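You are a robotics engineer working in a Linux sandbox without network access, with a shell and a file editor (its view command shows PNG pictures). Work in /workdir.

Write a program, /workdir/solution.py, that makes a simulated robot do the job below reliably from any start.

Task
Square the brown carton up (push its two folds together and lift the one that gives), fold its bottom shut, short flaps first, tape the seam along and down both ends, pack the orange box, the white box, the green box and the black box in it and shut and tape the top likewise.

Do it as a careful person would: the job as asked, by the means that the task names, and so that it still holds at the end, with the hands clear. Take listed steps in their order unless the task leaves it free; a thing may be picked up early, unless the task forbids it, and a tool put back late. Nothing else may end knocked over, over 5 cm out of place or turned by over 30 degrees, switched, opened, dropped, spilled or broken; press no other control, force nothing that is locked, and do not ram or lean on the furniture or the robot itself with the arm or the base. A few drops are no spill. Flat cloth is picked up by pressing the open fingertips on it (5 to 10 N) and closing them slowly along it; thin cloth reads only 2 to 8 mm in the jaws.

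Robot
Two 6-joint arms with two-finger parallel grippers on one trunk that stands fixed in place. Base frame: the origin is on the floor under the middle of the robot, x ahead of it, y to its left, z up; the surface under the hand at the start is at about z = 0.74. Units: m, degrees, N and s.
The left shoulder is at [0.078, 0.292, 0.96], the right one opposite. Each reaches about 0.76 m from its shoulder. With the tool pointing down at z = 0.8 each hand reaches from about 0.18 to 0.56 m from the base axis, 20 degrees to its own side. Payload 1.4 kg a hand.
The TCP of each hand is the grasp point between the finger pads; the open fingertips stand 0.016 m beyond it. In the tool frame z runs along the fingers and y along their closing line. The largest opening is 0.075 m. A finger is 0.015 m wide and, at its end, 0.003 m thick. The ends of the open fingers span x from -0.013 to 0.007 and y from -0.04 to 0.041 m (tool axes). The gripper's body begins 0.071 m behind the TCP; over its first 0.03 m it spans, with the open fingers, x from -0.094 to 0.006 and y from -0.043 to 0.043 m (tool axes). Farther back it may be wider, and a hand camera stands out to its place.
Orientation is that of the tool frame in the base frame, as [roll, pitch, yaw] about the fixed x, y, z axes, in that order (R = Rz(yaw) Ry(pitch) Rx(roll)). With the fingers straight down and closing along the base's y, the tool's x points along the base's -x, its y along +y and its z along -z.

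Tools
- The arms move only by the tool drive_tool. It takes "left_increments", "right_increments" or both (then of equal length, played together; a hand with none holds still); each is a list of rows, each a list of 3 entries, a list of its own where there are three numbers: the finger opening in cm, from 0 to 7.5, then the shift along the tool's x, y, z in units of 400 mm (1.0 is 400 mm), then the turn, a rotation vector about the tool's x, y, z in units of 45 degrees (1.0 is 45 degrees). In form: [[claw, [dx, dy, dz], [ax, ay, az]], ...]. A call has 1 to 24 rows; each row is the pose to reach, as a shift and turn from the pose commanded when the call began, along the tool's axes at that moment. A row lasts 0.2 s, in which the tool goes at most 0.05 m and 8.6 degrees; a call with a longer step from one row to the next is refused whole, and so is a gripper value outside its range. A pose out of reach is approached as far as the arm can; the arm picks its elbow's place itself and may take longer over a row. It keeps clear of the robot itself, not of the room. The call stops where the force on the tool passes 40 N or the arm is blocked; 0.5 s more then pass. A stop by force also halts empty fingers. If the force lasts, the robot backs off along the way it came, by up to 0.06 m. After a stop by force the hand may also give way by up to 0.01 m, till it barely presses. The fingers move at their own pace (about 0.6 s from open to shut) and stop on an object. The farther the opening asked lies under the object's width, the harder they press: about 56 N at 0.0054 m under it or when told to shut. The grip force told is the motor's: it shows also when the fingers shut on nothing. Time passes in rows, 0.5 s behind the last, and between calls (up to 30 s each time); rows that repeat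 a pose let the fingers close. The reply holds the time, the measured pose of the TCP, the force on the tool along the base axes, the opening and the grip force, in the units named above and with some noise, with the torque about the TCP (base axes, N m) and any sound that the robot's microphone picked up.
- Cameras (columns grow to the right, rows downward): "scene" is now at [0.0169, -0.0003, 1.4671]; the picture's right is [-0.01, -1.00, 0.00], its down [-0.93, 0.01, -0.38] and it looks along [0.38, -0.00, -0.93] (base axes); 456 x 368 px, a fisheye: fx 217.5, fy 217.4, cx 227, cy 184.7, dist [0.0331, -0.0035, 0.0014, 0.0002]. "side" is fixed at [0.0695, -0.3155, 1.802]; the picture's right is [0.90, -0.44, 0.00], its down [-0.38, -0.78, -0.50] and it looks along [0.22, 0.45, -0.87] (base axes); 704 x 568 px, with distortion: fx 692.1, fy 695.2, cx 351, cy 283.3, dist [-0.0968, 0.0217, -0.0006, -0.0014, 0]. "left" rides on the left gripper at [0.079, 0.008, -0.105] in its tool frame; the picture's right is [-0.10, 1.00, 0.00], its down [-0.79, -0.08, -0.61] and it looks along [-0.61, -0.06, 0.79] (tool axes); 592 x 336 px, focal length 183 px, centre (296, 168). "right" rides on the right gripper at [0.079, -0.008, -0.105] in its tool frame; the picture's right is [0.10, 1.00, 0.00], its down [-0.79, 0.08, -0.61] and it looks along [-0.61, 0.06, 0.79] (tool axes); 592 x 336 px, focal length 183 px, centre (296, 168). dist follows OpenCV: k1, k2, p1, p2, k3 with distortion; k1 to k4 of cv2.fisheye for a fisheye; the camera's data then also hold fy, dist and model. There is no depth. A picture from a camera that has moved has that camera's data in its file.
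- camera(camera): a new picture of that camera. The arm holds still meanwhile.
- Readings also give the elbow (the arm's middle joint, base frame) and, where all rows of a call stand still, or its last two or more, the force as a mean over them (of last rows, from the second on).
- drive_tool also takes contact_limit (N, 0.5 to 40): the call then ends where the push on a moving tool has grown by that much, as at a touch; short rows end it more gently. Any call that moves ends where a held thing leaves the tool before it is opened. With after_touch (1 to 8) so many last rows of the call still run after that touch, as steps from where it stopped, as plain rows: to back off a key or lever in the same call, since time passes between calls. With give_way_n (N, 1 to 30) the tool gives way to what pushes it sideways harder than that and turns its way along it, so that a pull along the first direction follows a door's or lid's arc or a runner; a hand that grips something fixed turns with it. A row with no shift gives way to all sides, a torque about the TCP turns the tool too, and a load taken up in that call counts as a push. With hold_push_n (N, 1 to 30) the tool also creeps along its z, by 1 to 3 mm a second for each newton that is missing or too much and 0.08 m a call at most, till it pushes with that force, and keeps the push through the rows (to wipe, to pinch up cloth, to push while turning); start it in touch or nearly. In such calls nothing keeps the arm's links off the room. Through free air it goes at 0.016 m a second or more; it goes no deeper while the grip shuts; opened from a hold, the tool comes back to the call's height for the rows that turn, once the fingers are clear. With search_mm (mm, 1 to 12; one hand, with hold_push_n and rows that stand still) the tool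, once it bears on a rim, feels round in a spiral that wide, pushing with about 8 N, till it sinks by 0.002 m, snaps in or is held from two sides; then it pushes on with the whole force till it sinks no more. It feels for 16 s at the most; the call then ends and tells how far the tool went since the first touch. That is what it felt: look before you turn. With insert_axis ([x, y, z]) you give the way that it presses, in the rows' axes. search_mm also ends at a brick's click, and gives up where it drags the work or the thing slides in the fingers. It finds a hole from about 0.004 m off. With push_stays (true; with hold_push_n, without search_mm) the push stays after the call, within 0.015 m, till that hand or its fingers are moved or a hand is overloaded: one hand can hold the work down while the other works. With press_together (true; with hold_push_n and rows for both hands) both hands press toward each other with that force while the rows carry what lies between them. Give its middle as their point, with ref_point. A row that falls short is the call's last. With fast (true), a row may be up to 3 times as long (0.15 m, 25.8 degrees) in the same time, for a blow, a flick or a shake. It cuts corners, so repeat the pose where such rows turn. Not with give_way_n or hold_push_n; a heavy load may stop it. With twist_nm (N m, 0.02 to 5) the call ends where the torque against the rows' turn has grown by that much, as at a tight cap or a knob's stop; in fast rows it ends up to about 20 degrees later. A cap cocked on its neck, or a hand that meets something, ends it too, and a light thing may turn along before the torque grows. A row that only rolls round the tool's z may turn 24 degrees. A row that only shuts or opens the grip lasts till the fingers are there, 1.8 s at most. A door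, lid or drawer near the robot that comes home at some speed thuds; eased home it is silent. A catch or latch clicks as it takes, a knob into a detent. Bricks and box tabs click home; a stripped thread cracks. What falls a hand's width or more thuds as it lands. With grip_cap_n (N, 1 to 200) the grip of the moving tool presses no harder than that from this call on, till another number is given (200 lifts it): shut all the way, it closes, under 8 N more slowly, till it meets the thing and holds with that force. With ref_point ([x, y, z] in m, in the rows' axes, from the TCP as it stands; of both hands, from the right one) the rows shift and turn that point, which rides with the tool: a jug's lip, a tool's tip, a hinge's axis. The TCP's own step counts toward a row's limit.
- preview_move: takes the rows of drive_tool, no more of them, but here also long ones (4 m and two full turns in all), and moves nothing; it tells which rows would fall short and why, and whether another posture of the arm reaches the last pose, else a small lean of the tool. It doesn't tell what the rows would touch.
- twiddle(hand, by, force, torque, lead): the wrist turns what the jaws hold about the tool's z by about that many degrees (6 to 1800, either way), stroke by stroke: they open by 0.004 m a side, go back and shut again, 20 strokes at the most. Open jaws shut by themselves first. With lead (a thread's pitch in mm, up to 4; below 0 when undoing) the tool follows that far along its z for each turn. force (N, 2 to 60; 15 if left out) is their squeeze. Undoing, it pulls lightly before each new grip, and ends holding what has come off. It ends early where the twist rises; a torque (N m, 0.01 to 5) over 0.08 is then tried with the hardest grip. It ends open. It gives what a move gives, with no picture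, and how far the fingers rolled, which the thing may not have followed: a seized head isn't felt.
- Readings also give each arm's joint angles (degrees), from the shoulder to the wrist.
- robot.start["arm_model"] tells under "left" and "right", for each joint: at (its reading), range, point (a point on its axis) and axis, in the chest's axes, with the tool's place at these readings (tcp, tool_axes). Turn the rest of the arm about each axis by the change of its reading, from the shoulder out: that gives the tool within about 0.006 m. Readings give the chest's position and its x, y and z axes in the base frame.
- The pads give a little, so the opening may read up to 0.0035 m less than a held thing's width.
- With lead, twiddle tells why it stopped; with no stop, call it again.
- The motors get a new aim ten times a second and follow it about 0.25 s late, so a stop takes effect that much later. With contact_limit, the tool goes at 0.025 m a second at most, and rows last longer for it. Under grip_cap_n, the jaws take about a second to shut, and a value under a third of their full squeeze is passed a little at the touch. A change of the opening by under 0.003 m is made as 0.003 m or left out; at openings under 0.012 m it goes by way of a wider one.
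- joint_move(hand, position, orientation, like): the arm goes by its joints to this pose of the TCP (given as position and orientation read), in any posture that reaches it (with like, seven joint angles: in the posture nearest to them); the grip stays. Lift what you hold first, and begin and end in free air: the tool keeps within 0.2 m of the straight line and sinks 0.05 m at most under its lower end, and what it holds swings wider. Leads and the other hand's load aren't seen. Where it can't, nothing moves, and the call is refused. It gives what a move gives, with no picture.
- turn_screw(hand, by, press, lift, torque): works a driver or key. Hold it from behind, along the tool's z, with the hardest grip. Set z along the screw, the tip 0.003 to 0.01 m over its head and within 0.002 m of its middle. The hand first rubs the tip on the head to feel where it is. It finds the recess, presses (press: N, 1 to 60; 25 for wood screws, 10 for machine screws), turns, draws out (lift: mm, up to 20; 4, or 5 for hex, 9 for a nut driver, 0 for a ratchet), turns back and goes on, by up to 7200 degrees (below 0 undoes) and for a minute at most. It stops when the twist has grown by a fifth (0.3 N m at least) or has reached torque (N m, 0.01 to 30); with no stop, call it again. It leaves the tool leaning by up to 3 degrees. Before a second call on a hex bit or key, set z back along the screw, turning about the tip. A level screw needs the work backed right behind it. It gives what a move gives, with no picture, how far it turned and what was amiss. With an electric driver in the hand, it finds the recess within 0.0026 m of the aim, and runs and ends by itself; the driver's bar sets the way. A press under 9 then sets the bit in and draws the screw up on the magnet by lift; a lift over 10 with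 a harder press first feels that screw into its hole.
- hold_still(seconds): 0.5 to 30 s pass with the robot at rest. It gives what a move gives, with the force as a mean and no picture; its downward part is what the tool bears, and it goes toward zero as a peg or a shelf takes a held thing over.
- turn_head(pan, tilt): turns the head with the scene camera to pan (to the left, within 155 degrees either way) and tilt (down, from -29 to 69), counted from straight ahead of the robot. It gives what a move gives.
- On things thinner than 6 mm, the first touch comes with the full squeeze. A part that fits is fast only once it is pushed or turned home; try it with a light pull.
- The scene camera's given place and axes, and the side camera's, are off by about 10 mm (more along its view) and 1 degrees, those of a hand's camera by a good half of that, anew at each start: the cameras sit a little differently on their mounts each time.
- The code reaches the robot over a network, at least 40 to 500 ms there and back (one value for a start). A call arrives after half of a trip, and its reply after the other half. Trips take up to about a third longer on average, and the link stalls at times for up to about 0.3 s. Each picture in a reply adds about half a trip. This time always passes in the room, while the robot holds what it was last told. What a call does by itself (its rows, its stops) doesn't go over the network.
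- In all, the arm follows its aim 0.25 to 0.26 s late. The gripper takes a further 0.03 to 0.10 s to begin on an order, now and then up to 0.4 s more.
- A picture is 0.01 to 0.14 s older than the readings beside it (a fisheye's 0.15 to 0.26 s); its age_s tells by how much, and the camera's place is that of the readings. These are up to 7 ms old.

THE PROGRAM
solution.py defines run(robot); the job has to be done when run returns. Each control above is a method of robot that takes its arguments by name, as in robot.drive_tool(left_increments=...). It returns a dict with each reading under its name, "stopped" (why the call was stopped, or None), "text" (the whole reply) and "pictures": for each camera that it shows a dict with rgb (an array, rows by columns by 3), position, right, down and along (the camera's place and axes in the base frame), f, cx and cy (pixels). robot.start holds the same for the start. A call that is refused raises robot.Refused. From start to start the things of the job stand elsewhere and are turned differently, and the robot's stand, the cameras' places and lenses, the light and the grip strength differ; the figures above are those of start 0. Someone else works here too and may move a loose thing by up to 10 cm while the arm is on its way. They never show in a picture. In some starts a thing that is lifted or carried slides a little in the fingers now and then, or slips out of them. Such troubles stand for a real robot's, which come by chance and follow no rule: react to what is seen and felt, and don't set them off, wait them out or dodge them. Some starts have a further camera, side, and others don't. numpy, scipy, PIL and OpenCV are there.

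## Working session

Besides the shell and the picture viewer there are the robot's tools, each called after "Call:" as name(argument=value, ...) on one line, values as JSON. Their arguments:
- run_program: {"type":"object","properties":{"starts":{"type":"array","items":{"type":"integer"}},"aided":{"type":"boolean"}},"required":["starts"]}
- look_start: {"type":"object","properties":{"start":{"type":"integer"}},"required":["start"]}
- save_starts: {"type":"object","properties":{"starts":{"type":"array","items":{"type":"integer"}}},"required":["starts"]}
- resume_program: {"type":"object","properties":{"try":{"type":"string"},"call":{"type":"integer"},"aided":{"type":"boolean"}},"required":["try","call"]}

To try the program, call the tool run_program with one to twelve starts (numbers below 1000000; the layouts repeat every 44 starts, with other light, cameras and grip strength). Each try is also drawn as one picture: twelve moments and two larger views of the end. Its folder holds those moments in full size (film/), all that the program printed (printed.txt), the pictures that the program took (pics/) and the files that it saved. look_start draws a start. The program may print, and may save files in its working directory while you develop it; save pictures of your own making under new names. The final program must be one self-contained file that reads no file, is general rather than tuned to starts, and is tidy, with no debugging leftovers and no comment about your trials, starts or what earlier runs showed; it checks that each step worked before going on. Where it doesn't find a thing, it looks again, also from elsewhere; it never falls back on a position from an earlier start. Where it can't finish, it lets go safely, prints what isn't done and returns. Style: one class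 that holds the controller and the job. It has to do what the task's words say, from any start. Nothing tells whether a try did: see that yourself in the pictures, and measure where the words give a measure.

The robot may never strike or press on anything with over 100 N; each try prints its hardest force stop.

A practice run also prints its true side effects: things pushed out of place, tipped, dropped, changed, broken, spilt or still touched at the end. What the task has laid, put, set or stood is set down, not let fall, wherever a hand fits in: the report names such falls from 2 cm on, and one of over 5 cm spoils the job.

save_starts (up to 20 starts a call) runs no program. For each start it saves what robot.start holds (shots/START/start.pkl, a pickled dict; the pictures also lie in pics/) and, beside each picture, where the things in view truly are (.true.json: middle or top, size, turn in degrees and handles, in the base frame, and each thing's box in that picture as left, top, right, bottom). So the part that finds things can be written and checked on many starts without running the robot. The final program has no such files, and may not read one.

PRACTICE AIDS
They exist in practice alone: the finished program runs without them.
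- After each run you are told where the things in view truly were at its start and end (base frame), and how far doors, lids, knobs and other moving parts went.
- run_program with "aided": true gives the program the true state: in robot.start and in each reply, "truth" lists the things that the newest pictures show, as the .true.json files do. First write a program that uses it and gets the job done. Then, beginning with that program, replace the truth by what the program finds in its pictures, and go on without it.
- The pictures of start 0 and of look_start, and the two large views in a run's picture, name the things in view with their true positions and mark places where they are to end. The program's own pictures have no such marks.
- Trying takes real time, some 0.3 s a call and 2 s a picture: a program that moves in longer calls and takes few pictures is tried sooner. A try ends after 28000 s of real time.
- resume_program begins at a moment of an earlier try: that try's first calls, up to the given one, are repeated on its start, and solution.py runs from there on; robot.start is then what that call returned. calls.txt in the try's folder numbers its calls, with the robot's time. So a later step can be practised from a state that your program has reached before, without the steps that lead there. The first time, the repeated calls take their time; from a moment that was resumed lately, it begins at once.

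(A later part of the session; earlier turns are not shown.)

```bash
cd /workdir && wc -l src/*.py dev/*.py
```

```text
   408 src/a_geo.py
   247 src/b_core.py
    83 src/c_calib.py
   235 src/d_makeup.py
   199 src/e_tape.py
   249 src/f_boxes.py
     3 src/z_end.py
   115 dev/base.py
    27 dev/cam.py
    23 dev/col.py
    22 dev/col2.py
    15 dev/col3.py
    27 dev/dry.py
    27 dev/fith.py
    25 dev/fith2.py
    14 dev/fitk.py
    11 dev/full.py
    46 dev/kin.py
    22 dev/lay.py
    29 dev/lib0.py
    18 dev/lib1.py
     4 dev/lib2.py
     3 dev/lib3.py
    17 dev/mbox.py
    11 dev/mock.py
    16 dev/mockfull.py
    18 dev/mont.py
    44 dev/off.py
    25 dev/tbox.py
    16 dev/tr.py
    73 dev/wrap.py
  2072 total
```

```bash
cd /workdir && cat src/a_geo.py
```

```text
"""Makes up a flat carton, tapes its bottom, packs four boxes and shuts and tapes its top.

Lengths are in metres and angles in degrees. A pose is a pair (position, rotation matrix) in the
base frame. A solid is the array of corners of a convex body.
"""
import functools
import itertools

import cv2
import numpy as np
from scipy.ndimage import gaussian_filter1d
from scipy.spatial.transform import Rotation

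LEFT, RIGHT = HANDS = ('left', 'right')
SIDE = {LEFT: 1, RIGHT: -1}
X, Y, Z = np.eye(3)
DOWN = np.diag([-1.0, 1.0, -1.0])
TABLE = 0.74

# The arms: joint ranges, link lengths, and how far each joint yields (degrees per N m).
RANGES = np.array([[-148, 173], [-88, 118], [2, 175], [-88, 88], [2, 178], [-118, 118]], float)
SHOULDER, UPPER_ARM, WRIST = 0.02, 0.264, 0.0741
FOREARM = np.array([-0.06, 0, 0.245])
TOOL = np.array([0.044, 0, 0.1663])
YIELD = np.array([0.17, 0.17, 0.17, 5.05, 5.05, 5.05])
FLEX = 0.00025
TIP = np.array([-0.002, 0, 0.016])
OPEN = 7.5

# The carton's inside, the half heights of its walls, its flaps and its card; the boxes.
LENGTH, WIDTH, FLAP, CARD = 0.19, 0.13, 0.065, 0.004
HALF_FLAT = (LENGTH + WIDTH) / 2
HINGES = (0.0465, 0.042, 0.0465, 0.042)
FLAT = np.array([0.223, 0.328, 0.01])
BOX = np.array([0.072, 0.048, 0.034])
BOXES = ('orange', 'white', 'green', 'black')
TOTE = np.array([0.19, 0.19, 0.042])

# The tape gun's frame has x from the handle to the nose and z up as it lies; it is drawn along toward -y.
ROLLER, ROLLER_RADIUS = np.array([0.1415, -0.0505, 0.003]), 0.012
ROLLER_WAY = (LENGTH / 2 + CARD + ROLLER_RADIUS, HINGES[0] + CARD / 2 + ROLLER_RADIUS)
GUN = np.array([0.307, 0.125, 0.058])
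GUN_MIDDLE, GUN_WEIGHT = np.array([0.03, 0, 0]), 4.5

# For each colour: the range of log(r/g), of log(g/b) and of the brightest channel, and the mix of
# channels that sets it off best from the bench.
MAT = np.array([93, 145, 184])
COLOURS = {
    'mat': ((-0.7, -0.28), (-0.45, -0.08), (110, 255), None),
    'brown': ((0.06, 0.36), (0.13, 0.55), (45, 255), (1, 0, -1)),
    'orange': ((0.36, 1.0), (0.15, 1.6), (60, 255), (1, 0, -1)),
    'green': ((-2.5, -0.25), (0.1, 1.2), (30, 255), (0, 1, -1)),
    'white': ((-0.12, 0.1), (-0.1, 0.1), (190, 255), (1, 0, 0)),
    'black': ((-0.25, 0.15), (-0.25, 0.15), (0, 115), (0, 0, -1)),
    'grey': ((-0.1, 0.04), (-0.08, 0.05), (115, 200), None),
    'blue': ((-2.0, -0.3), (-2.5, -0.7), (70, 255), None),
    'red': ((0.6, 3.0), (-0.3, 0.25), (70, 255), (1, -0.5, -0.5)),
}


class Failure(RuntimeError):
    """A step of the job that could not be done."""


class Stopped(Failure):
    """A move that the robot ended early."""


def vec(*values):
    return np.array(values, float)


def unit(v):
    return v / np.linalg.norm(v)


def rot(axis, degrees):
    x, y, z = axis
    cross = np.array([[0, -z, y], [z, 0, -x], [-y, x, 0]])
    angle = np.radians(degrees)
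    return np.eye(3) + np.sin(angle) * cross + (1 - np.cos(angle)) * cross @ cross


def turned(rotation_vector):
    return Rotation.from_rotvec(rotation_vector, degrees=True).as_matrix()


def turn_between(start, end):
    """The rotation vector from one orientation to another, in the axes of the first."""
    return Rotation.from_matrix(start.T @ end).as_rotvec(degrees=True)


def bearing(v):
    return np.degrees(np.arctan2(v[1], v[0]))


def wrap(angle, period):
    return (angle + period / 2) % period - period / 2


def facing(hand, lean=0, tilt=0, yaw=0, roll=0):
    """Fingers down, rolled, leant with the tips inward, tilted with the tips ahead, then yawed."""
    side = SIDE[hand]
    return rot(Z, yaw) @ rot(Y, -tilt) @ rot(X, -side * lean) @ rot(Z, side * roll) @ DOWN


def tip_at(point, axes):
    """The pose that has the fingertips at a point."""
    return point - axes @ TIP, axes


def tip_on(point, axes):
    """The same for shut fingers, but with their lowest corner at the point's height."""
    return tip_at(point + (0.0075 * abs(axes[2, 0]) + 0.003 * abs(axes[2, 1])) * Z, axes)


def arm_base(hand):
    return vec(0.06, 0.3 * SIDE[hand], 0.96)


def links(hand, q):
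    """The shoulder, elbow, two wrist points and TCP at some joint angles, and the tool's axes."""
    side = SIDE[hand]
    steps = ((rot(Z, -side * q[0]), SHOULDER * X), (rot(Y, q[1]), UPPER_ARM * Z), (rot(Y, q[2]), FOREARM),
             (rot(Y, q[3]), WRIST * Z), (rot(X, side * (90 - q[4])) @ rot(Z, -side * q[5]), TOOL))
    points, axes = [arm_base(hand)], np.eye(3)
    for joint, link in steps:
        axes = axes @ joint
        points.append(points[-1] + axes @ link)
    return points[1:], axes


def forward(hand, q):
    points, axes = links(hand, q)
    return points[-1], axes


def inverse(hand, position, axes):
    """The joint angles for a pose, and the reach (in mm) that the arm has left there."""
    side = SIDE[hand]
    wrist = position - axes @ TOOL - arm_base(hand)
    heading = bearing(wrist)
    local = rot(Z, -heading) @ axes
    pitch = (np.arctan2(local[0, 2], local[2, 2]) + 0.4 * np.pi) % (2 * np.pi) - 0.4 * np.pi
    out = np.hypot(*wrist[:2]) - SHOULDER - WRIST * np.sin(pitch)
    up = wrist[2] - WRIST * np.cos(pitch)
    forearm, span = np.linalg.norm(FOREARM), np.hypot(out, up)
    bend = np.arccos(np.clip((span ** 2 - UPPER_ARM ** 2 - forearm ** 2) / (2 * UPPER_ARM * forearm), -1, 1))
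    shoulder = np.arctan2(out, up) - np.arctan2(forearm * np.sin(bend), UPPER_ARM + forearm * np.cos(bend))
    elbow = bend + np.arctan2(-FOREARM[0], FOREARM[2])
    q = np.degrees([0, shoulder, elbow, pitch - shoulder - elbow,
                    np.pi / 2 + side * np.arcsin(np.clip(local[1, 2], -1, 1)),
                    -side * np.arctan2(local[1, 0], local[1, 1])])
    q[0] = -side * heading
    return q, (UPPER_ARM + forearm - span) * 1000


def arm_with_errors(hand, q, errors):
    """The tool's pose on an arm whose joints' zeros (six errors), place (three) and plumb (two) are off."""
    position, axes = forward(hand, q + errors[:6])
    plumb = rot(X, errors[9]) @ rot(Y, errors[10])
    return arm_base(hand) + plumb @ (position - arm_base(hand)) + errors[6:9], plumb @ axes


def block(low, high):
    return np.array(list(itertools.product(*zip(low, high))), float)


def placed(solid, position, axes):
    return solid @ axes.T + position


def hand_solids(opening):
    """Fingers, body, wrist and camera in the tool frame, at an opening in metres."""
    finger = vec((0.006, 0, 0.016), (-0.009, 0, 0.016), (0.006, 0.003, 0.016), (-0.009, 0.003, 0.016),
                 (0.006, 0, -0.065), (0.006, 0.024, -0.055), (-0.094, 0, -0.047), (-0.094, 0, -0.065),
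                 (-0.094, 0.012, -0.055), (-0.05, 0.036, -0.06), (-0.02, 0.036, -0.06)) + opening / 2 * Y
    return [finger, finger * (1, -1, 1), block((-0.094, -0.05, -0.09), (0.006, 0.05, -0.064)),
            block((-0.078, -0.034, -0.2), (-0.01, 0.034, -0.09)), block((0.06, -0.025, -0.127), (0.098, 0.025, -0.089))]


@functools.lru_cache
def hand_points(opening):
    """Points all over the hand, in the tool frame."""
    return np.array([a + (b - a) * share for solid in hand_solids(opening)
                     for a, b in itertools.combinations(solid, 2) for share in np.linspace(0, 1, 7)])


def clearance(pose, opening, obstacles):
    """How near a hand comes to the table or to obstacles, each a cuboid's (x, y, yaw, underside) and size."""
    points = placed(hand_points(opening), *pose[:2])
    gaps = [np.abs((points - (x, y, base + size[2] / 2)) @ rot(Z, yaw)) - size / 2 for (x, y, yaw, base), size in obstacles]
    return min([points[:, 2].min() - TABLE] + [gap.max(1).min() for gap in gaps])


def carton_solids(centre, axes, fold=90, upper=(0, 0, 0, 0), lower=(0, 0, 0, 0)):
    """The carton's four walls, each followed by its flaps toward +z and -z, folded in by the given angles.

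    In the carton's frame x runs along the long walls and z along the tube. The walls face -y, +x, +y and -x.
    """
    across = rot(Z, fold) @ X
    corner = -(LENGTH * X + WIDTH * across) / 2
    solids = []
    for i, along in enumerate((X, across, -X, -across)):
        span, out = (LENGTH, WIDTH)[i % 2], np.cross(along, Z)
        wall = block((-CARD / 2, 0, -HINGES[i]), (span + CARD / 2, CARD, HINGES[i]))
        flap = block((CARD / 2, -CARD / 2, 0), (span - CARD / 2, CARD / 2, FLAP + i % 2 * CARD / 2))
        solids.append(placed(wall, corner, np.c_[along, out, Z]))
        for end, angle in ((1, upper[i]), (-1, lower[i])):
            flap_axes = rot(along, -end * angle) @ np.c_[along, out, end * Z]
            solids.append(placed(flap, corner + out * CARD / 2 + end * HINGES[i] * Z, flap_axes))
        corner = corner + span * along
    return [placed(solid, centre, axes) for solid in solids]


def lying(x, y, yaw, fold=2):
    """The solids of the carton on its side, with its bottom toward the robot; flat unless a fold is given."""
    centre = vec(x, y, TABLE + CARD + WIDTH / 2 * np.sin(np.radians(fold)))
    return carton_solids(centre, rot(Z, yaw) @ np.c_[-Y, Z, -X], fold)


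def on_flaps(x, y, yaw, fold=90, upper=(0, 0, 0, 0)):
    """The solids of the carton standing on its open flaps."""
    return carton_solids(vec(x, y, TABLE + HINGES[0] + FLAP), rot(Z, yaw), fold, upper)


def upright(x, y, yaw, fold=90, upper=(0, 0, 0, 0)):
    """The solids of the carton standing on its shut bottom."""
    return carton_solids(vec(x, y, TABLE + HINGES[0] + CARD / 4), rot(Z, yaw), fold, upper, (90, 90, 90, 90))


def box_solids(x, y, yaw, base=TABLE, size=BOX):
    """A box's top face and the whole box."""
    return [placed(block(size * (-0.5, -0.5, low), size * (0.5, 0.5, 1)), vec(x, y, base), rot(Z, yaw)) for low in (1, 0)]


def gun_solids(position, axes):
    """The red parts of the tape gun: its handle and the hub of its roll."""
    hub = np.array([vec(0.035, 0.008, 0.025) + rot(Z, angle) @ (0.0365 * X) for angle in range(0, 360, 24)])
    return [placed(solid, position, axes) for solid in (block((-0.152, -0.027, -0.015), (-0.024, -0.007, 0.014)), hub)]


def gun_lying(x, y, yaw):
    return gun_solids(vec(x, y, TABLE + GUN[2] / 2), rot(Z, yaw))


def project(view, points):
    """Where points of the base frame lie in a picture."""
    local = (points - view['position']) @ view['axes']
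    if view.get('model') == 'fisheye':
        radius = np.hypot(local[..., 0], local[..., 1]) + 1e-9
        angle = np.arctan2(radius, local[..., 2])
        scale = angle * np.polyval([*view['dist'][::-1], 1], angle ** 2) / radius
    else:
        scale = 1 / np.maximum(local[..., 2], 0.004)
    return local[..., :2] * scale[..., None] * (view['f'], view.get('fy', view['f'])) + (view['cx'], view['cy'])


def sample(image, pixels):
    pixels = pixels.astype(np.float32)
    return cv2.remap(image, pixels[..., 0], pixels[..., 1], cv2.INTER_LINEAR)


def is_colour(rgb, colour):
    logs = np.log(rgb + 3.0)
    values = (logs[..., 0] - logs[..., 1], logs[..., 1] - logs[..., 2], rgb.max(-1))
    return np.all([(low <= value) & (value <= high) for value, (low, high) in zip(values, COLOURS[colour])], axis=0)


def balanced(rgb):
    """A picture with its exposure and colour cast taken out by the look of the bench mat, if that is in it."""
    mat = rgb[is_colour(rgb, 'mat')]
    gain = MAT / np.median(mat, axis=0) if len(mat) > 1500 else 1
    return np.where(rgb.min(-1, keepdims=True) > 236, 255, np.minimum(rgb * gain, 255)).astype(np.float32)


def shadow(view, solids):
    """The mask of the pixels that solids cover."""
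    mask = np.zeros(view['rgb'].shape[:2], np.uint8)
    for solid in solids:
        if ((solid - view['position']) @ view['axes'][:, 2]).max() > 0.01:
            hull = cv2.convexHull(np.rint(project(view, solid) * 16).astype(np.int32))
            cv2.fillConvexPoly(mask, hull, 255, shift=4)
    return mask


def outline(view, solids, spacing=4):
    """Points on the unhidden silhouette of solids, as weights on their corners, and the outward normals."""
    corners = np.concatenate(solids)
    weights, tangents, first = [], [], 0
    for solid in solids:
        pixels = project(view, solid).astype(np.float32)
        hull = cv2.convexHull(pixels, returnPoints=False).ravel()
        for i, j in zip(hull, np.roll(hull, -1)):
            count = int(min(np.linalg.norm(pixels[j] - pixels[i]) / spacing, 40))
            for share in (np.arange(count) + 1) / (count + 1):
                weights.append(np.zeros(len(corners)))
                weights[-1][[first + i, first + j]] = 1 - share, share
                tangents.append(solid[j] - solid[i])
        first += len(solid)
    weights, tangents = np.reshape(weights, (-1, len(corners))), np.reshape(tangents, (-1, 3))
    pixels = project(view, weights @ corners)
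    normals = (project(view, weights @ corners + 0.01 * tangents) - pixels)[:, ::-1] * (1, -1)
    normals /= np.linalg.norm(normals, axis=1, keepdims=True)
    if not len(pixels):
        return weights, normals
    probes = pixels[:, None] + normals[:, None] * vec(-3, 2, 4)[:, None]
    keep = (sample(shadow(view, solids), probes)[:, 1:] < 128).all(1) & sample(view['clear'], probes).all(1)
    return weights[keep], normals[keep]


def find_edges(view, pixels, normals, colour, reach):
    """How far along each normal a region of some colour ends; NaN where it doesn't within reach."""
    steps = np.arange(-reach - 4, reach + 4.1, 0.5)
    probes = pixels[:, None] + normals[:, None] * steps[:, None]
    strips = sample(view['rgb'], probes)
    fall = -gaussian_filter1d(strips @ COLOURS[colour][3], 1.6, axis=1, order=1)
    inside = is_colour(strips, colour)
    clear = sample(view['clear'], probes) > 0
    ends = (np.roll(inside, 4, 1) | np.roll(inside, 7, 1)) & ~np.roll(inside, -7, 1) & np.roll(clear, -4, 1)
    peaks = (fall >= np.roll(fall, 1, 1)) & (fall >= np.roll(fall, -1, 1)) & (fall > 2.5) & (np.abs(steps) <= reach)
    score = fall * (ends & peaks) / (1 + (steps / reach) ** 2)
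    rows, best = np.arange(len(pixels)), score.argmax(1)
    before, at, after = (fall[rows, best + k] for k in (-1, 0, 1))
    offsets = steps[best] + 0.25 * (after - before) / np.maximum(2 * at - before - after, 1e-6)
    return np.where(score[rows, best] > 0, offsets, np.nan)


def fit_outline(build, start, spread, colour, reaches, extra=lambda x: ()):
    """Fits the parameters of build(x) -> (solids, views) so that the silhouettes lie on the pictures' edges.

    Spread is how far each parameter may be off its start; extra(x) gives further, weighted residuals.
    Returns the parameters and, for each view, its number of silhouette points and of those on an edge.
    """
    start, spread = np.asarray(start, float), np.asarray(spread, float)
    change = np.zeros(len(start))
    for reach in reaches:
        solids, views = build(start + change * spread)
        marks, counts = [], []
        for view in views:
            weights, normals = outline(view, solids)
            pixels = project(view, weights @ np.concatenate(solids))
            offsets = find_edges(view, pixels, normals, colour, reach) if len(pixels) else np.zeros(0)
            found = ~np.isnan(offsets)
            marks.append((weights[found], normals[found], (pixels + normals * offsets[:, None])[found]))
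            counts.append((len(offsets), np.sum(np.abs(offsets[found]) < 1.2)))

        def misses(change):
            x = start + change * spread
            solids, views = build(x)
            corners = np.concatenate(solids)
            return np.concatenate([np.sum((project(view, weights @ corners) - edges) * normals, axis=1)
                                   for view, (weights, normals, edges) in zip(views, marks)] + [extra(x)])

        miss = misses(change)
        slopes = np.array([(misses(change + 0.01 * e) - miss) / 0.01 for e in np.eye(len(start))]).T
        step, edge_count = np.zeros(len(start)), sum(len(mark[0]) for mark in marks)
        for tolerance in np.geomspace(reach, max(0.5, reach / 8), 5):
            trust = 0.5 / (1 + ((miss + slopes @ step) / tolerance) ** 2)
            trust[edge_count:] = 1
            step = -np.linalg.solve(slopes.T * trust @ slopes + np.eye(len(start)), slopes.T * trust @ miss + change)
        change += step
    return start + change * spread, np.array(counts)


def level_grid(x, y, height, half, cell):
    steps = np.arange(-half, half + 1) * cell
    return np.dstack([*np.meshgrid(x + steps, y + steps, indexing='ij'), np.full((len(steps),) * 2, height)])


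def search(view, shape, colour, guess, reach, yaws, cell=0.003, core=slice(None)):
    """The (x, y, yaw) near a guess at which the solids shape(x, y, yaw) best match a colour, and a score up to 1.

    The core solids should have the colour, and nothing should have it just outside all the solids.
    """
    corners = np.concatenate(shape(*guess[:2], 0))
    half, play = int(np.linalg.norm(np.ptp(corners, axis=0)) / 1.5 / cell) + 8, int(reach / cell)
    places = level_grid(*guess[:2], np.concatenate(shape(*guess[:2], 0)[core])[:, 2].mean(), half + play, cell)
    pixels = project(view, places)
    votes = np.where(is_colour(sample(view['rgb'], pixels), colour), 1, -1) * (sample(view['clear'], pixels) > 0)
    found = []
    for yaw in yaws:
        solids = shape(*guess[:2], yaw)
        inside, whole = (sample(shadow(view, part), pixels[play:-play, play:-play]) // 128
                         for part in (solids[core], solids))
        rim = cv2.dilate(whole, np.ones((7, 7))) - whole
        pattern = inside / max(inside.sum(), 1) - rim / max(rim.sum(), 1)
        scores = cv2.matchTemplate(votes.astype(np.float32), pattern.astype(np.float32) / 2, cv2.TM_CCORR)
        row, column = np.unravel_index(scores.argmax(), scores.shape)
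        found.append((scores.max(), *places[row + half, column + half, :2], yaw))
    score, *pose = max(found)
    return vec(*pose), score


def locate(view, shape, colour, guess, reach, turn, core=slice(None)):
    """A coarse search within some reach and turn of a guess, and then a fine one."""
    guess = search(view, shape, colour, guess, reach, guess[2] + np.arange(-turn, turn + 1, 10), 0.004, core)[0]
    return search(view, shape, colour, guess, 0.015, guess[2] + np.arange(-14, 15, 2), 0.0015, core)


def fit_carton(view, shape, guess, reach, turn):
    """The (x, y, yaw) near a guess of the carton whose solids are shape(x, y, yaw), or None if it isn't seen so."""
    rough, score = search(view, shape, 'brown', guess, reach, guess[2] + np.arange(-turn, turn + 1, 3))
    place, [(points, matched)] = fit_outline(lambda x: (shape(*x), [view]), rough, (0.02, 0.02, 5), 'brown', (6, 3, 2))
    print('   carton', place, round(score, 2), points, matched)
    return place if score > 0.6 and matched > 0.5 * points else None
```

```bash
cd /workdir && cat src/b_core.py src/c_calib.py
```

```text
class CartonPacker:
    """The controller and the job."""

    HEAD_TILT = 65
    PARKED = vec(-65, -10, 105, 70, 90, 0)
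    REST_POSTURE = vec(0, 20, 100, 60, 90, 0)
    FINGER_ENDS = vec((0.004, -0.04, 0.015), (0.004, 0.04, 0.015))

    def __init__(self, robot):
        self.robot = robot
        self.reading = robot.start
        self.arm_errors = {hand: np.zeros(11) for hand in HANDS}
        self.mount_errors = {camera: np.zeros(6) for camera in (*HANDS, 'scene')}
        self.command = {hand: self.read_pose(hand) for hand in HANDS}
        self.aim = dict(self.command)
        self.claw = {hand: OPEN for hand in HANDS}
        self.burden = {hand: None for hand in HANDS}
        self.boxes = {}

    # ---- Readings and motion. Poses are true ones: the arms' errors are taken out on the way. ----

    def read_pose(self, hand):
        return (np.array(self.reading[hand + '_position'], float),
                Rotation.from_euler('xyz', self.reading[hand + '_orientation'], degrees=True).as_matrix())

    def read_joints(self, hand):
        return inverse(hand, *self.read_pose(hand))[0]

    def true_pose(self, hand, q):
        return arm_with_errors(hand, q, self.arm_errors[hand])

    def pose(self, hand):
        return self.true_pose(hand, self.read_joints(hand))

    def tip(self, hand):
        position, axes = self.pose(hand)
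        return position + axes @ TIP

    def force(self, hand):
        return np.array(self.reading.get(hand + '_mean force', self.reading[hand + '_contact_force']), float)

    def opening(self, hand):
        return self.reading[hand + '_grip_width']

    def joints_for(self, hand, pose):
        """The joint readings at a pose, and the margin to the end of the arm's reach (negative beyond it)."""
        errors = self.arm_errors[hand]
        plumb = rot(X, errors[9]) @ rot(Y, errors[10])
        q, reach = inverse(hand, (pose[0] - errors[6:9] - arm_base(hand)) @ plumb + arm_base(hand), plumb.T @ pose[1])
        q = q - errors[:6]
        return q, min(reach, *(q - RANGES[:, 0]), *(RANGES[:, 1] - q))

    def margin(self, hand, pose):
        return self.joints_for(hand, pose)[1]

    def reaching(self, hand, pose_for, axes, margin=6, most=48):
        """The pose_for(axes) whose axes are tilted away from the arm's base as little as its reach allows."""
        pivot = np.cross(unit((pose_for(axes)[0] - arm_base(hand)) * (1, 1, 0)), Z)
        poses = []
        for tilt in range(0, most + 1, 2):
            poses.append(pose_for(rot(pivot, tilt) @ axes))
            if self.margin(hand, poses[-1]) >= margin:
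                break
        return max(poses, key=lambda pose: self.margin(hand, pose))

    def yielding(self, hand, q, force, point):
        """How far the joints yield while the tool exerts a force at one of its points."""
        def place(q):
            return placed(point, *self.true_pose(hand, q))
        return YIELD * [(place(q + 0.01 * e) - place(q)) @ force / np.radians(0.01) for e in np.eye(6)]

    def pushing(self, hand, pose, force, point=TIP):
        """The aim that leaves the soft arm at a pose while it exerts a force."""
        q = self.joints_for(hand, (pose[0] + FLEX * force, pose[1]))[0]
        return self.true_pose(hand, q + self.yielding(hand, q, force, point))

    def poke(self, hand, point, axes, force=0 * Z, place=tip_at):
        """The aim for shut fingers that press with their tips at a point."""
        return (*self.reaching(hand, lambda axes: self.pushing(hand, place(point, axes), force), axes), 0)

    def joint_aim(self, hand, pose):
        """The joint angles to command for a pose, with the sag under what the hand carries made up for."""
        q = self.joints_for(hand, pose)[0]
        return q if self.burden[hand] is None else q + self.yielding(hand, q, *self.burden[hand])

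    def move(self, left=(), right=(), step=0.04, hold=0, **options):
        """Leads the hands together through poses, each with an optional finger opening in cm as third entry.

        A row covers at most step metres; hold repeats the last row.
        """
        ways = {hand: way if isinstance(way, list) else [way] for hand, way in zip(HANDS, (left, right)) if way}
        rows = {hand: [] for hand in ways}
        for i in range(max(map(len, ways.values()))):
            goals = {hand: way[min(i, len(way) - 1)] for hand, way in ways.items()}
            turns = {hand: turn_between(self.aim[hand][1], goals[hand][1]) for hand in ways}
            count = int(max(max(np.linalg.norm(goals[hand][0] - self.aim[hand][0]) / step,
                                np.linalg.norm(turns[hand]) / 7.5) for hand in ways) - 1e-3) + 1
            for hand, (position, axes, *claw) in goals.items():
                start, start_axes = self.aim[hand]
                self.claw[hand] = claw[0] if claw else self.claw[hand]
                for share in np.arange(1, count + 1) / count:
                    pose = start + (position - start) * share, start_axes @ turned(turns[hand] * share)
                    rows[hand].append((self.joint_aim(hand, pose), self.claw[hand]))
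                self.aim[hand] = position, axes
        self.play({hand: rows[hand] + rows[hand][-1:] * hold for hand in rows}, **options)

    def follow(self, stages, **options):
        """Moves through stages, each of which holds a pose for every hand that takes part."""
        self.move(**{hand: [stage[hand] for stage in stages] for hand in stages[0]}, **options)

    def swing(self, left=None, right=None, hold=0):
        """Takes the hands through free air to poses, with the joints turning evenly and no dip on the way."""
        rows = {}
        for hand, goal in zip(HANDS, (left, right)):
            if goal:
                start, end = inverse(hand, *self.command[hand])[0], self.joint_aim(hand, goal)
                floor = min(self.underside(hand, start), self.underside(hand, end))
                self.aim[hand], self.claw[hand] = goal[:2], goal[2] if len(goal) > 2 else self.claw[hand]
                rows[hand] = []
                for share in [*(0.5 - 0.5 * np.cos(np.linspace(0, np.pi, 8)[1:]))] + [1] * hold:
                    q = start + (end - start) * share
                    while self.underside(hand, q) < floor - 0.003:
                        q[1] -= 0.5
                    rows[hand].append((q, self.claw[hand]))
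        self.play(rows)

    def underside(self, hand, q):
        return placed(np.concatenate(hand_solids(0.075)), *self.true_pose(hand, q))[:, 2].min()

    def play(self, rows, **options):
        """Drives rows of (joint readings, finger opening), with rows put in between where a step is too long."""
        here = {hand: inverse(hand, *self.command[hand])[0] for hand in rows}
        poses = {hand: [] for hand in rows}
        for row in zip(*rows.values()):
            goals = {hand: np.clip(q, RANGES[:, 0] + 1, RANGES[:, 1] - 1) for hand, (q, _) in zip(rows, row)}
            for count in itertools.count(1):
                parts = {hand: [forward(hand, q) for q in np.linspace(here[hand], goals[hand], count + 1)]
                         for hand in rows}
                if all(np.linalg.norm(b[0] - a[0]) < 0.048 and np.linalg.norm(turn_between(a[1], b[1])) < 8.4
                       for part in parts.values() for a, b in zip(part, part[1:])):
                    break
            for hand, (_, claw) in zip(rows, row):
                poses[hand] += [(*pose, claw) for pose in parts[hand][1:]]
            here = goals
        for first in range(0, max(map(len, poses.values())), 24):
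            increments = {}
            for hand in rows:
                origin, axes = self.command[hand]
                increments[hand + '_increments'] = [
                    [float(claw), list((position - origin) @ axes / 0.4), list(turn_between(axes, goal) / 45)]
                    for position, goal, claw in poses[hand][first:first + 24]]
                self.command[hand] = poses[hand][first:first + 24][-1][:2]
            self.reading = self.robot.drive_tool(**increments, **options)
            trouble = self.reading['stopped'] or next((key for key in self.reading if 'out of reach' in key), None)
            if trouble:
                self.command.update({hand: self.read_pose(hand) for hand in rows})
                self.aim.update({hand: self.pose(hand) for hand in rows})
                raise Stopped(trouble)

    def settle(self, left=None, right=None, tolerance=0.0012, tries=3):
        """Brings the hands to poses in free air, making up for what the joints' friction leaves short."""
        goals = {hand: goal for hand, goal in zip(HANDS, (left, right)) if goal}
        self.move(hold=1, **goals)
        for _ in range(tries):
            rows = {}
            for hand, goal in goals.items():
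                if np.linalg.norm(self.pose(hand)[0] - goal[0]) > tolerance:
                    short = self.joints_for(hand, goal)[0] - self.read_joints(hand)
                    rows[hand] = [(inverse(hand, *self.command[hand])[0] + 0.8 * short, self.claw[hand])] * 2
            if rows:
                self.play(rows)

    def shifted(self, hand, offset, *claw):
        return (self.aim[hand][0] + offset, self.aim[hand][1], *claw)

    def lower(self, hand, depth, force=4, step=0.003):
        """Lowers a hand step by step until something bears it; tells if that happened within a depth."""
        self.move(hold=2, **{hand: self.shifted(hand, -step * Z)})
        free = self.force(hand)[2]
        for _ in range(round(depth / step) - 1):
            self.move(hold=2, **{hand: self.shifted(hand, -step * Z)})
            if self.force(hand)[2] > free + force:
                return True
        return False

    def grip(self, hand, claw, rows=4, **options):
        self.move(**{hand: self.shifted(hand, 0 * Z, claw)}, hold=rows - 1, **options)

    def wait(self, seconds):
        self.reading = self.robot.hold_still(seconds=seconds)

    def park(self, *hands):
        """Swings hands out to the sides, where they hide nothing from the head."""
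        self.swing(**{hand: self.true_pose(hand, self.PARKED) for hand in hands})

    # ---- Pictures ----

    def robot_solids(self, camera):
        """The parts of the robot that can hide something from a camera."""
        solids = [block((0.1, y, 0.86), (0.16, y + 0.1, 0.9)) for y in np.arange(-0.4, 0.35, 0.1)]
        for hand in HANDS:
            parts = [placed(solid, *self.pose(hand)) for solid in hand_solids(self.opening(hand))]
            joints = [block(point - 0.038, point + 0.038) for point in links(hand, self.read_joints(hand))[0][:4]]
            solids += parts[:3] if hand == camera else parts + [np.r_[a, b] for a, b in zip(joints, joints[1:])]
        return solids

    def corrected(self, view, arm_errors, mount_errors):
        """A view with its camera moved from where it was reported to where the errors put it."""
        position, axes = view['reported']
        if view['camera'] in HANDS:
            read, read_axes = forward(view['camera'], view['joints'])
            true, true_axes = arm_with_errors(view['camera'], view['joints'], arm_errors)
            position, axes = true + true_axes @ read_axes.T @ (position - read), true_axes @ read_axes.T @ axes
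        return dict(view, position=position + axes @ mount_errors[:3], axes=axes @ turned(mount_errors[3:]))

    def look(self, camera):
        """A new picture, with its camera's true pose and the mask of what the robot doesn't hide."""
        view = dict(self.robot.camera(camera=camera)['pictures'][camera], camera=camera)
        axes = Rotation.from_matrix(np.c_[view['right'], view['down'], view['along']]).as_matrix()
        view.update(rgb=balanced(view['rgb']), reported=(np.array(view['position'], float), axes),
                    joints=self.read_joints(camera) if camera in HANDS else None)
        view = self.corrected(view, self.arm_errors.get(camera), self.mount_errors[camera])
        view['clear'] = 255 - cv2.dilate(shadow(view, self.robot_solids(camera)), np.ones((9, 9), np.uint8))
        return view

    def viewpoints(self):
        """Pictures of the bench from one place after another, for as long as more are asked for."""
        yield self.look('scene')
        for pan in (-20, 20):
            self.robot.turn_head(pan=pan, tilt=58)
            view = self.look('scene')
            self.robot.turn_head(pan=0, tilt=self.HEAD_TILT)
            yield view
        for hand in HANDS:
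            if all(burden is None for burden in self.burden.values()):
                self.swing(hold=2, **{hand: (vec(0.5, 0.12 * SIDE[hand], 1.08), facing(hand, 10, 40, -20 * SIDE[hand]), OPEN)})
                view = self.look(hand)
                self.park(hand)
                yield view

    def seek(self, name, find):
        """What find(view) makes of the first picture in which it finds its thing."""
        for view in self.viewpoints():
            if (found := find(view)) is not None:
                return found
        raise Failure(f'the {name} was not found')

    # ---- Calibration on the flat carton ----

    def find_flat(self):
        self.flat = self.seek('flat carton', lambda view: fit_carton(view, lying, (0.38, 0.03, 0), 0.26, 60))
        return self.flat

    def survey(self, hand, centre):
        """Pictures of a spot from one hand, in postures that differ in every joint."""
        views = []
        heading = bearing(centre - arm_base(hand))
        for lean, tilt, roll in ((30, 25, 40), (30, 25, -45), (10, 36, -60), (0, 14, 0), (-12, 25, -20),
                                 (0, 30, 70), (15, 38, 20)):
            axes = facing(hand, lean, tilt, heading, roll)
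            position = centre + 0.02 * axes[:, 0]
            pose = position + axes[:, 2] * (0.94 - position[2]) / axes[2, 2], axes
            near_trunk = any(corner[0] < 0.12 and abs(corner[1]) < 0.12
                             for solid in hand_solids(0.075) for corner in placed(solid, *pose))
            if self.joints_for(hand, pose)[1] > 2 and not near_trunk:
                self.swing(hold=3, **{hand: pose})
                views.append(self.look(hand))
        self.park(hand)
        return views

    def fingertips(self, view, mount_errors):
        """Where the ends of the open fingers should be in a picture from their hand."""
        ends = placed(self.FINGER_ENDS, *forward(view['camera'], view['joints']))
        return project(self.corrected(view, np.zeros(11), mount_errors), ends)

    def find_fingertips(self, views):
        """Where one hand's pictures show the ends of its open fingers, which are dark in all of them."""
        brightest = np.max([view['rgb'].max(-1) for view in views], axis=0)
        found = []
        for column, row in self.fingertips(views[0], np.zeros(6)):
            columns, rows = np.meshgrid(np.arange(-22, 22, 0.25) + column, np.arange(-20, 30, 0.25) + row)
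            patch = sample(brightest, np.dstack([columns, rows]))
            dark = patch < (np.percentile(patch, 3) + np.percentile(patch, 65)) / 2
            labels = cv2.connectedComponents(dark.astype(np.uint8))[1]
            finger = labels == np.bincount(labels[dark]).argmax()
            end = np.argsort(rows[finger], kind='stable')[:200]
            found.append((columns[finger][end].mean(), rows[finger][end].mean()))
        return np.array(found)

    def fit_errors(self, views, flat):
        """Finds the errors of both arms and all cameras from pictures of the flat carton; tells if they fit."""
        own = {hand: [view for view in views if view['camera'] == hand] for hand in HANDS}
        tips = {hand: self.find_fingertips(own[hand]) for hand in HANDS}

        def unpack(x):
            arms, mounts = {}, {'scene': x[3:9]}
            for hand, part in zip(HANDS, np.split(x[9:], 2)):
                # An arm's errors are known to cancel, more or less, at the tool in its resting posture.
                arms[hand], mounts[hand] = part[:11].copy(), part[11:]
                arms[hand][6:9] += (forward(hand, self.REST_POSTURE)[0] + part[6:9]
                                    - arm_with_errors(hand, self.REST_POSTURE, part)[0])
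            return arms, mounts

        def build(x):
            arms, mounts = unpack(x)
            return lying(*x[:3]), [self.corrected(v, arms.get(v['camera']), mounts[v['camera']]) for v in views]

        def tip_misses(x):
            return np.ravel([self.fingertips(own[hand][0], unpack(x)[1][hand]) - tips[hand] for hand in HANDS]) / 0.6

        camera_spread = (0.004, 0.004, 0.008, 0.6, 0.6, 0.6)
        arm_spread = (0.6, 0.6, 0.6, 5, 1.5, 1.5, 0.005, 0.005, 0.005, 1, 1, *camera_spread)
        spread = (0.02, 0.02, 2, *np.multiply(camera_spread, 2), *arm_spread, *arm_spread)
        x, counts = fit_outline(build, np.r_[flat, np.zeros(40)], spread, 'brown', (30, 16, 8, 4, 2.5, 2), tip_misses)
        self.arm_errors, self.mount_errors = unpack(x)
        print('calib', counts.sum(0))
        return counts[:, 1].sum() > 0.6 * counts[:, 0].sum()

    def calibrate(self):
        """Works out the errors of the arms and cameras from pictures of the flat carton."""
        self.robot.turn_head(pan=0, tilt=self.HEAD_TILT)
        self.park(*HANDS)
        for _ in range(3):
            flat = self.find_flat()
            views = [view for hand in HANDS for view in self.survey(hand, vec(*flat[:2], TABLE))]
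            lay_still = np.all(np.abs(self.find_flat() - flat) < (0.002, 0.002, 1))
            if lay_still and self.fit_errors([self.look('scene')] + views, flat):
                return
        raise Failure('the pictures of the flat carton do not agree')
```

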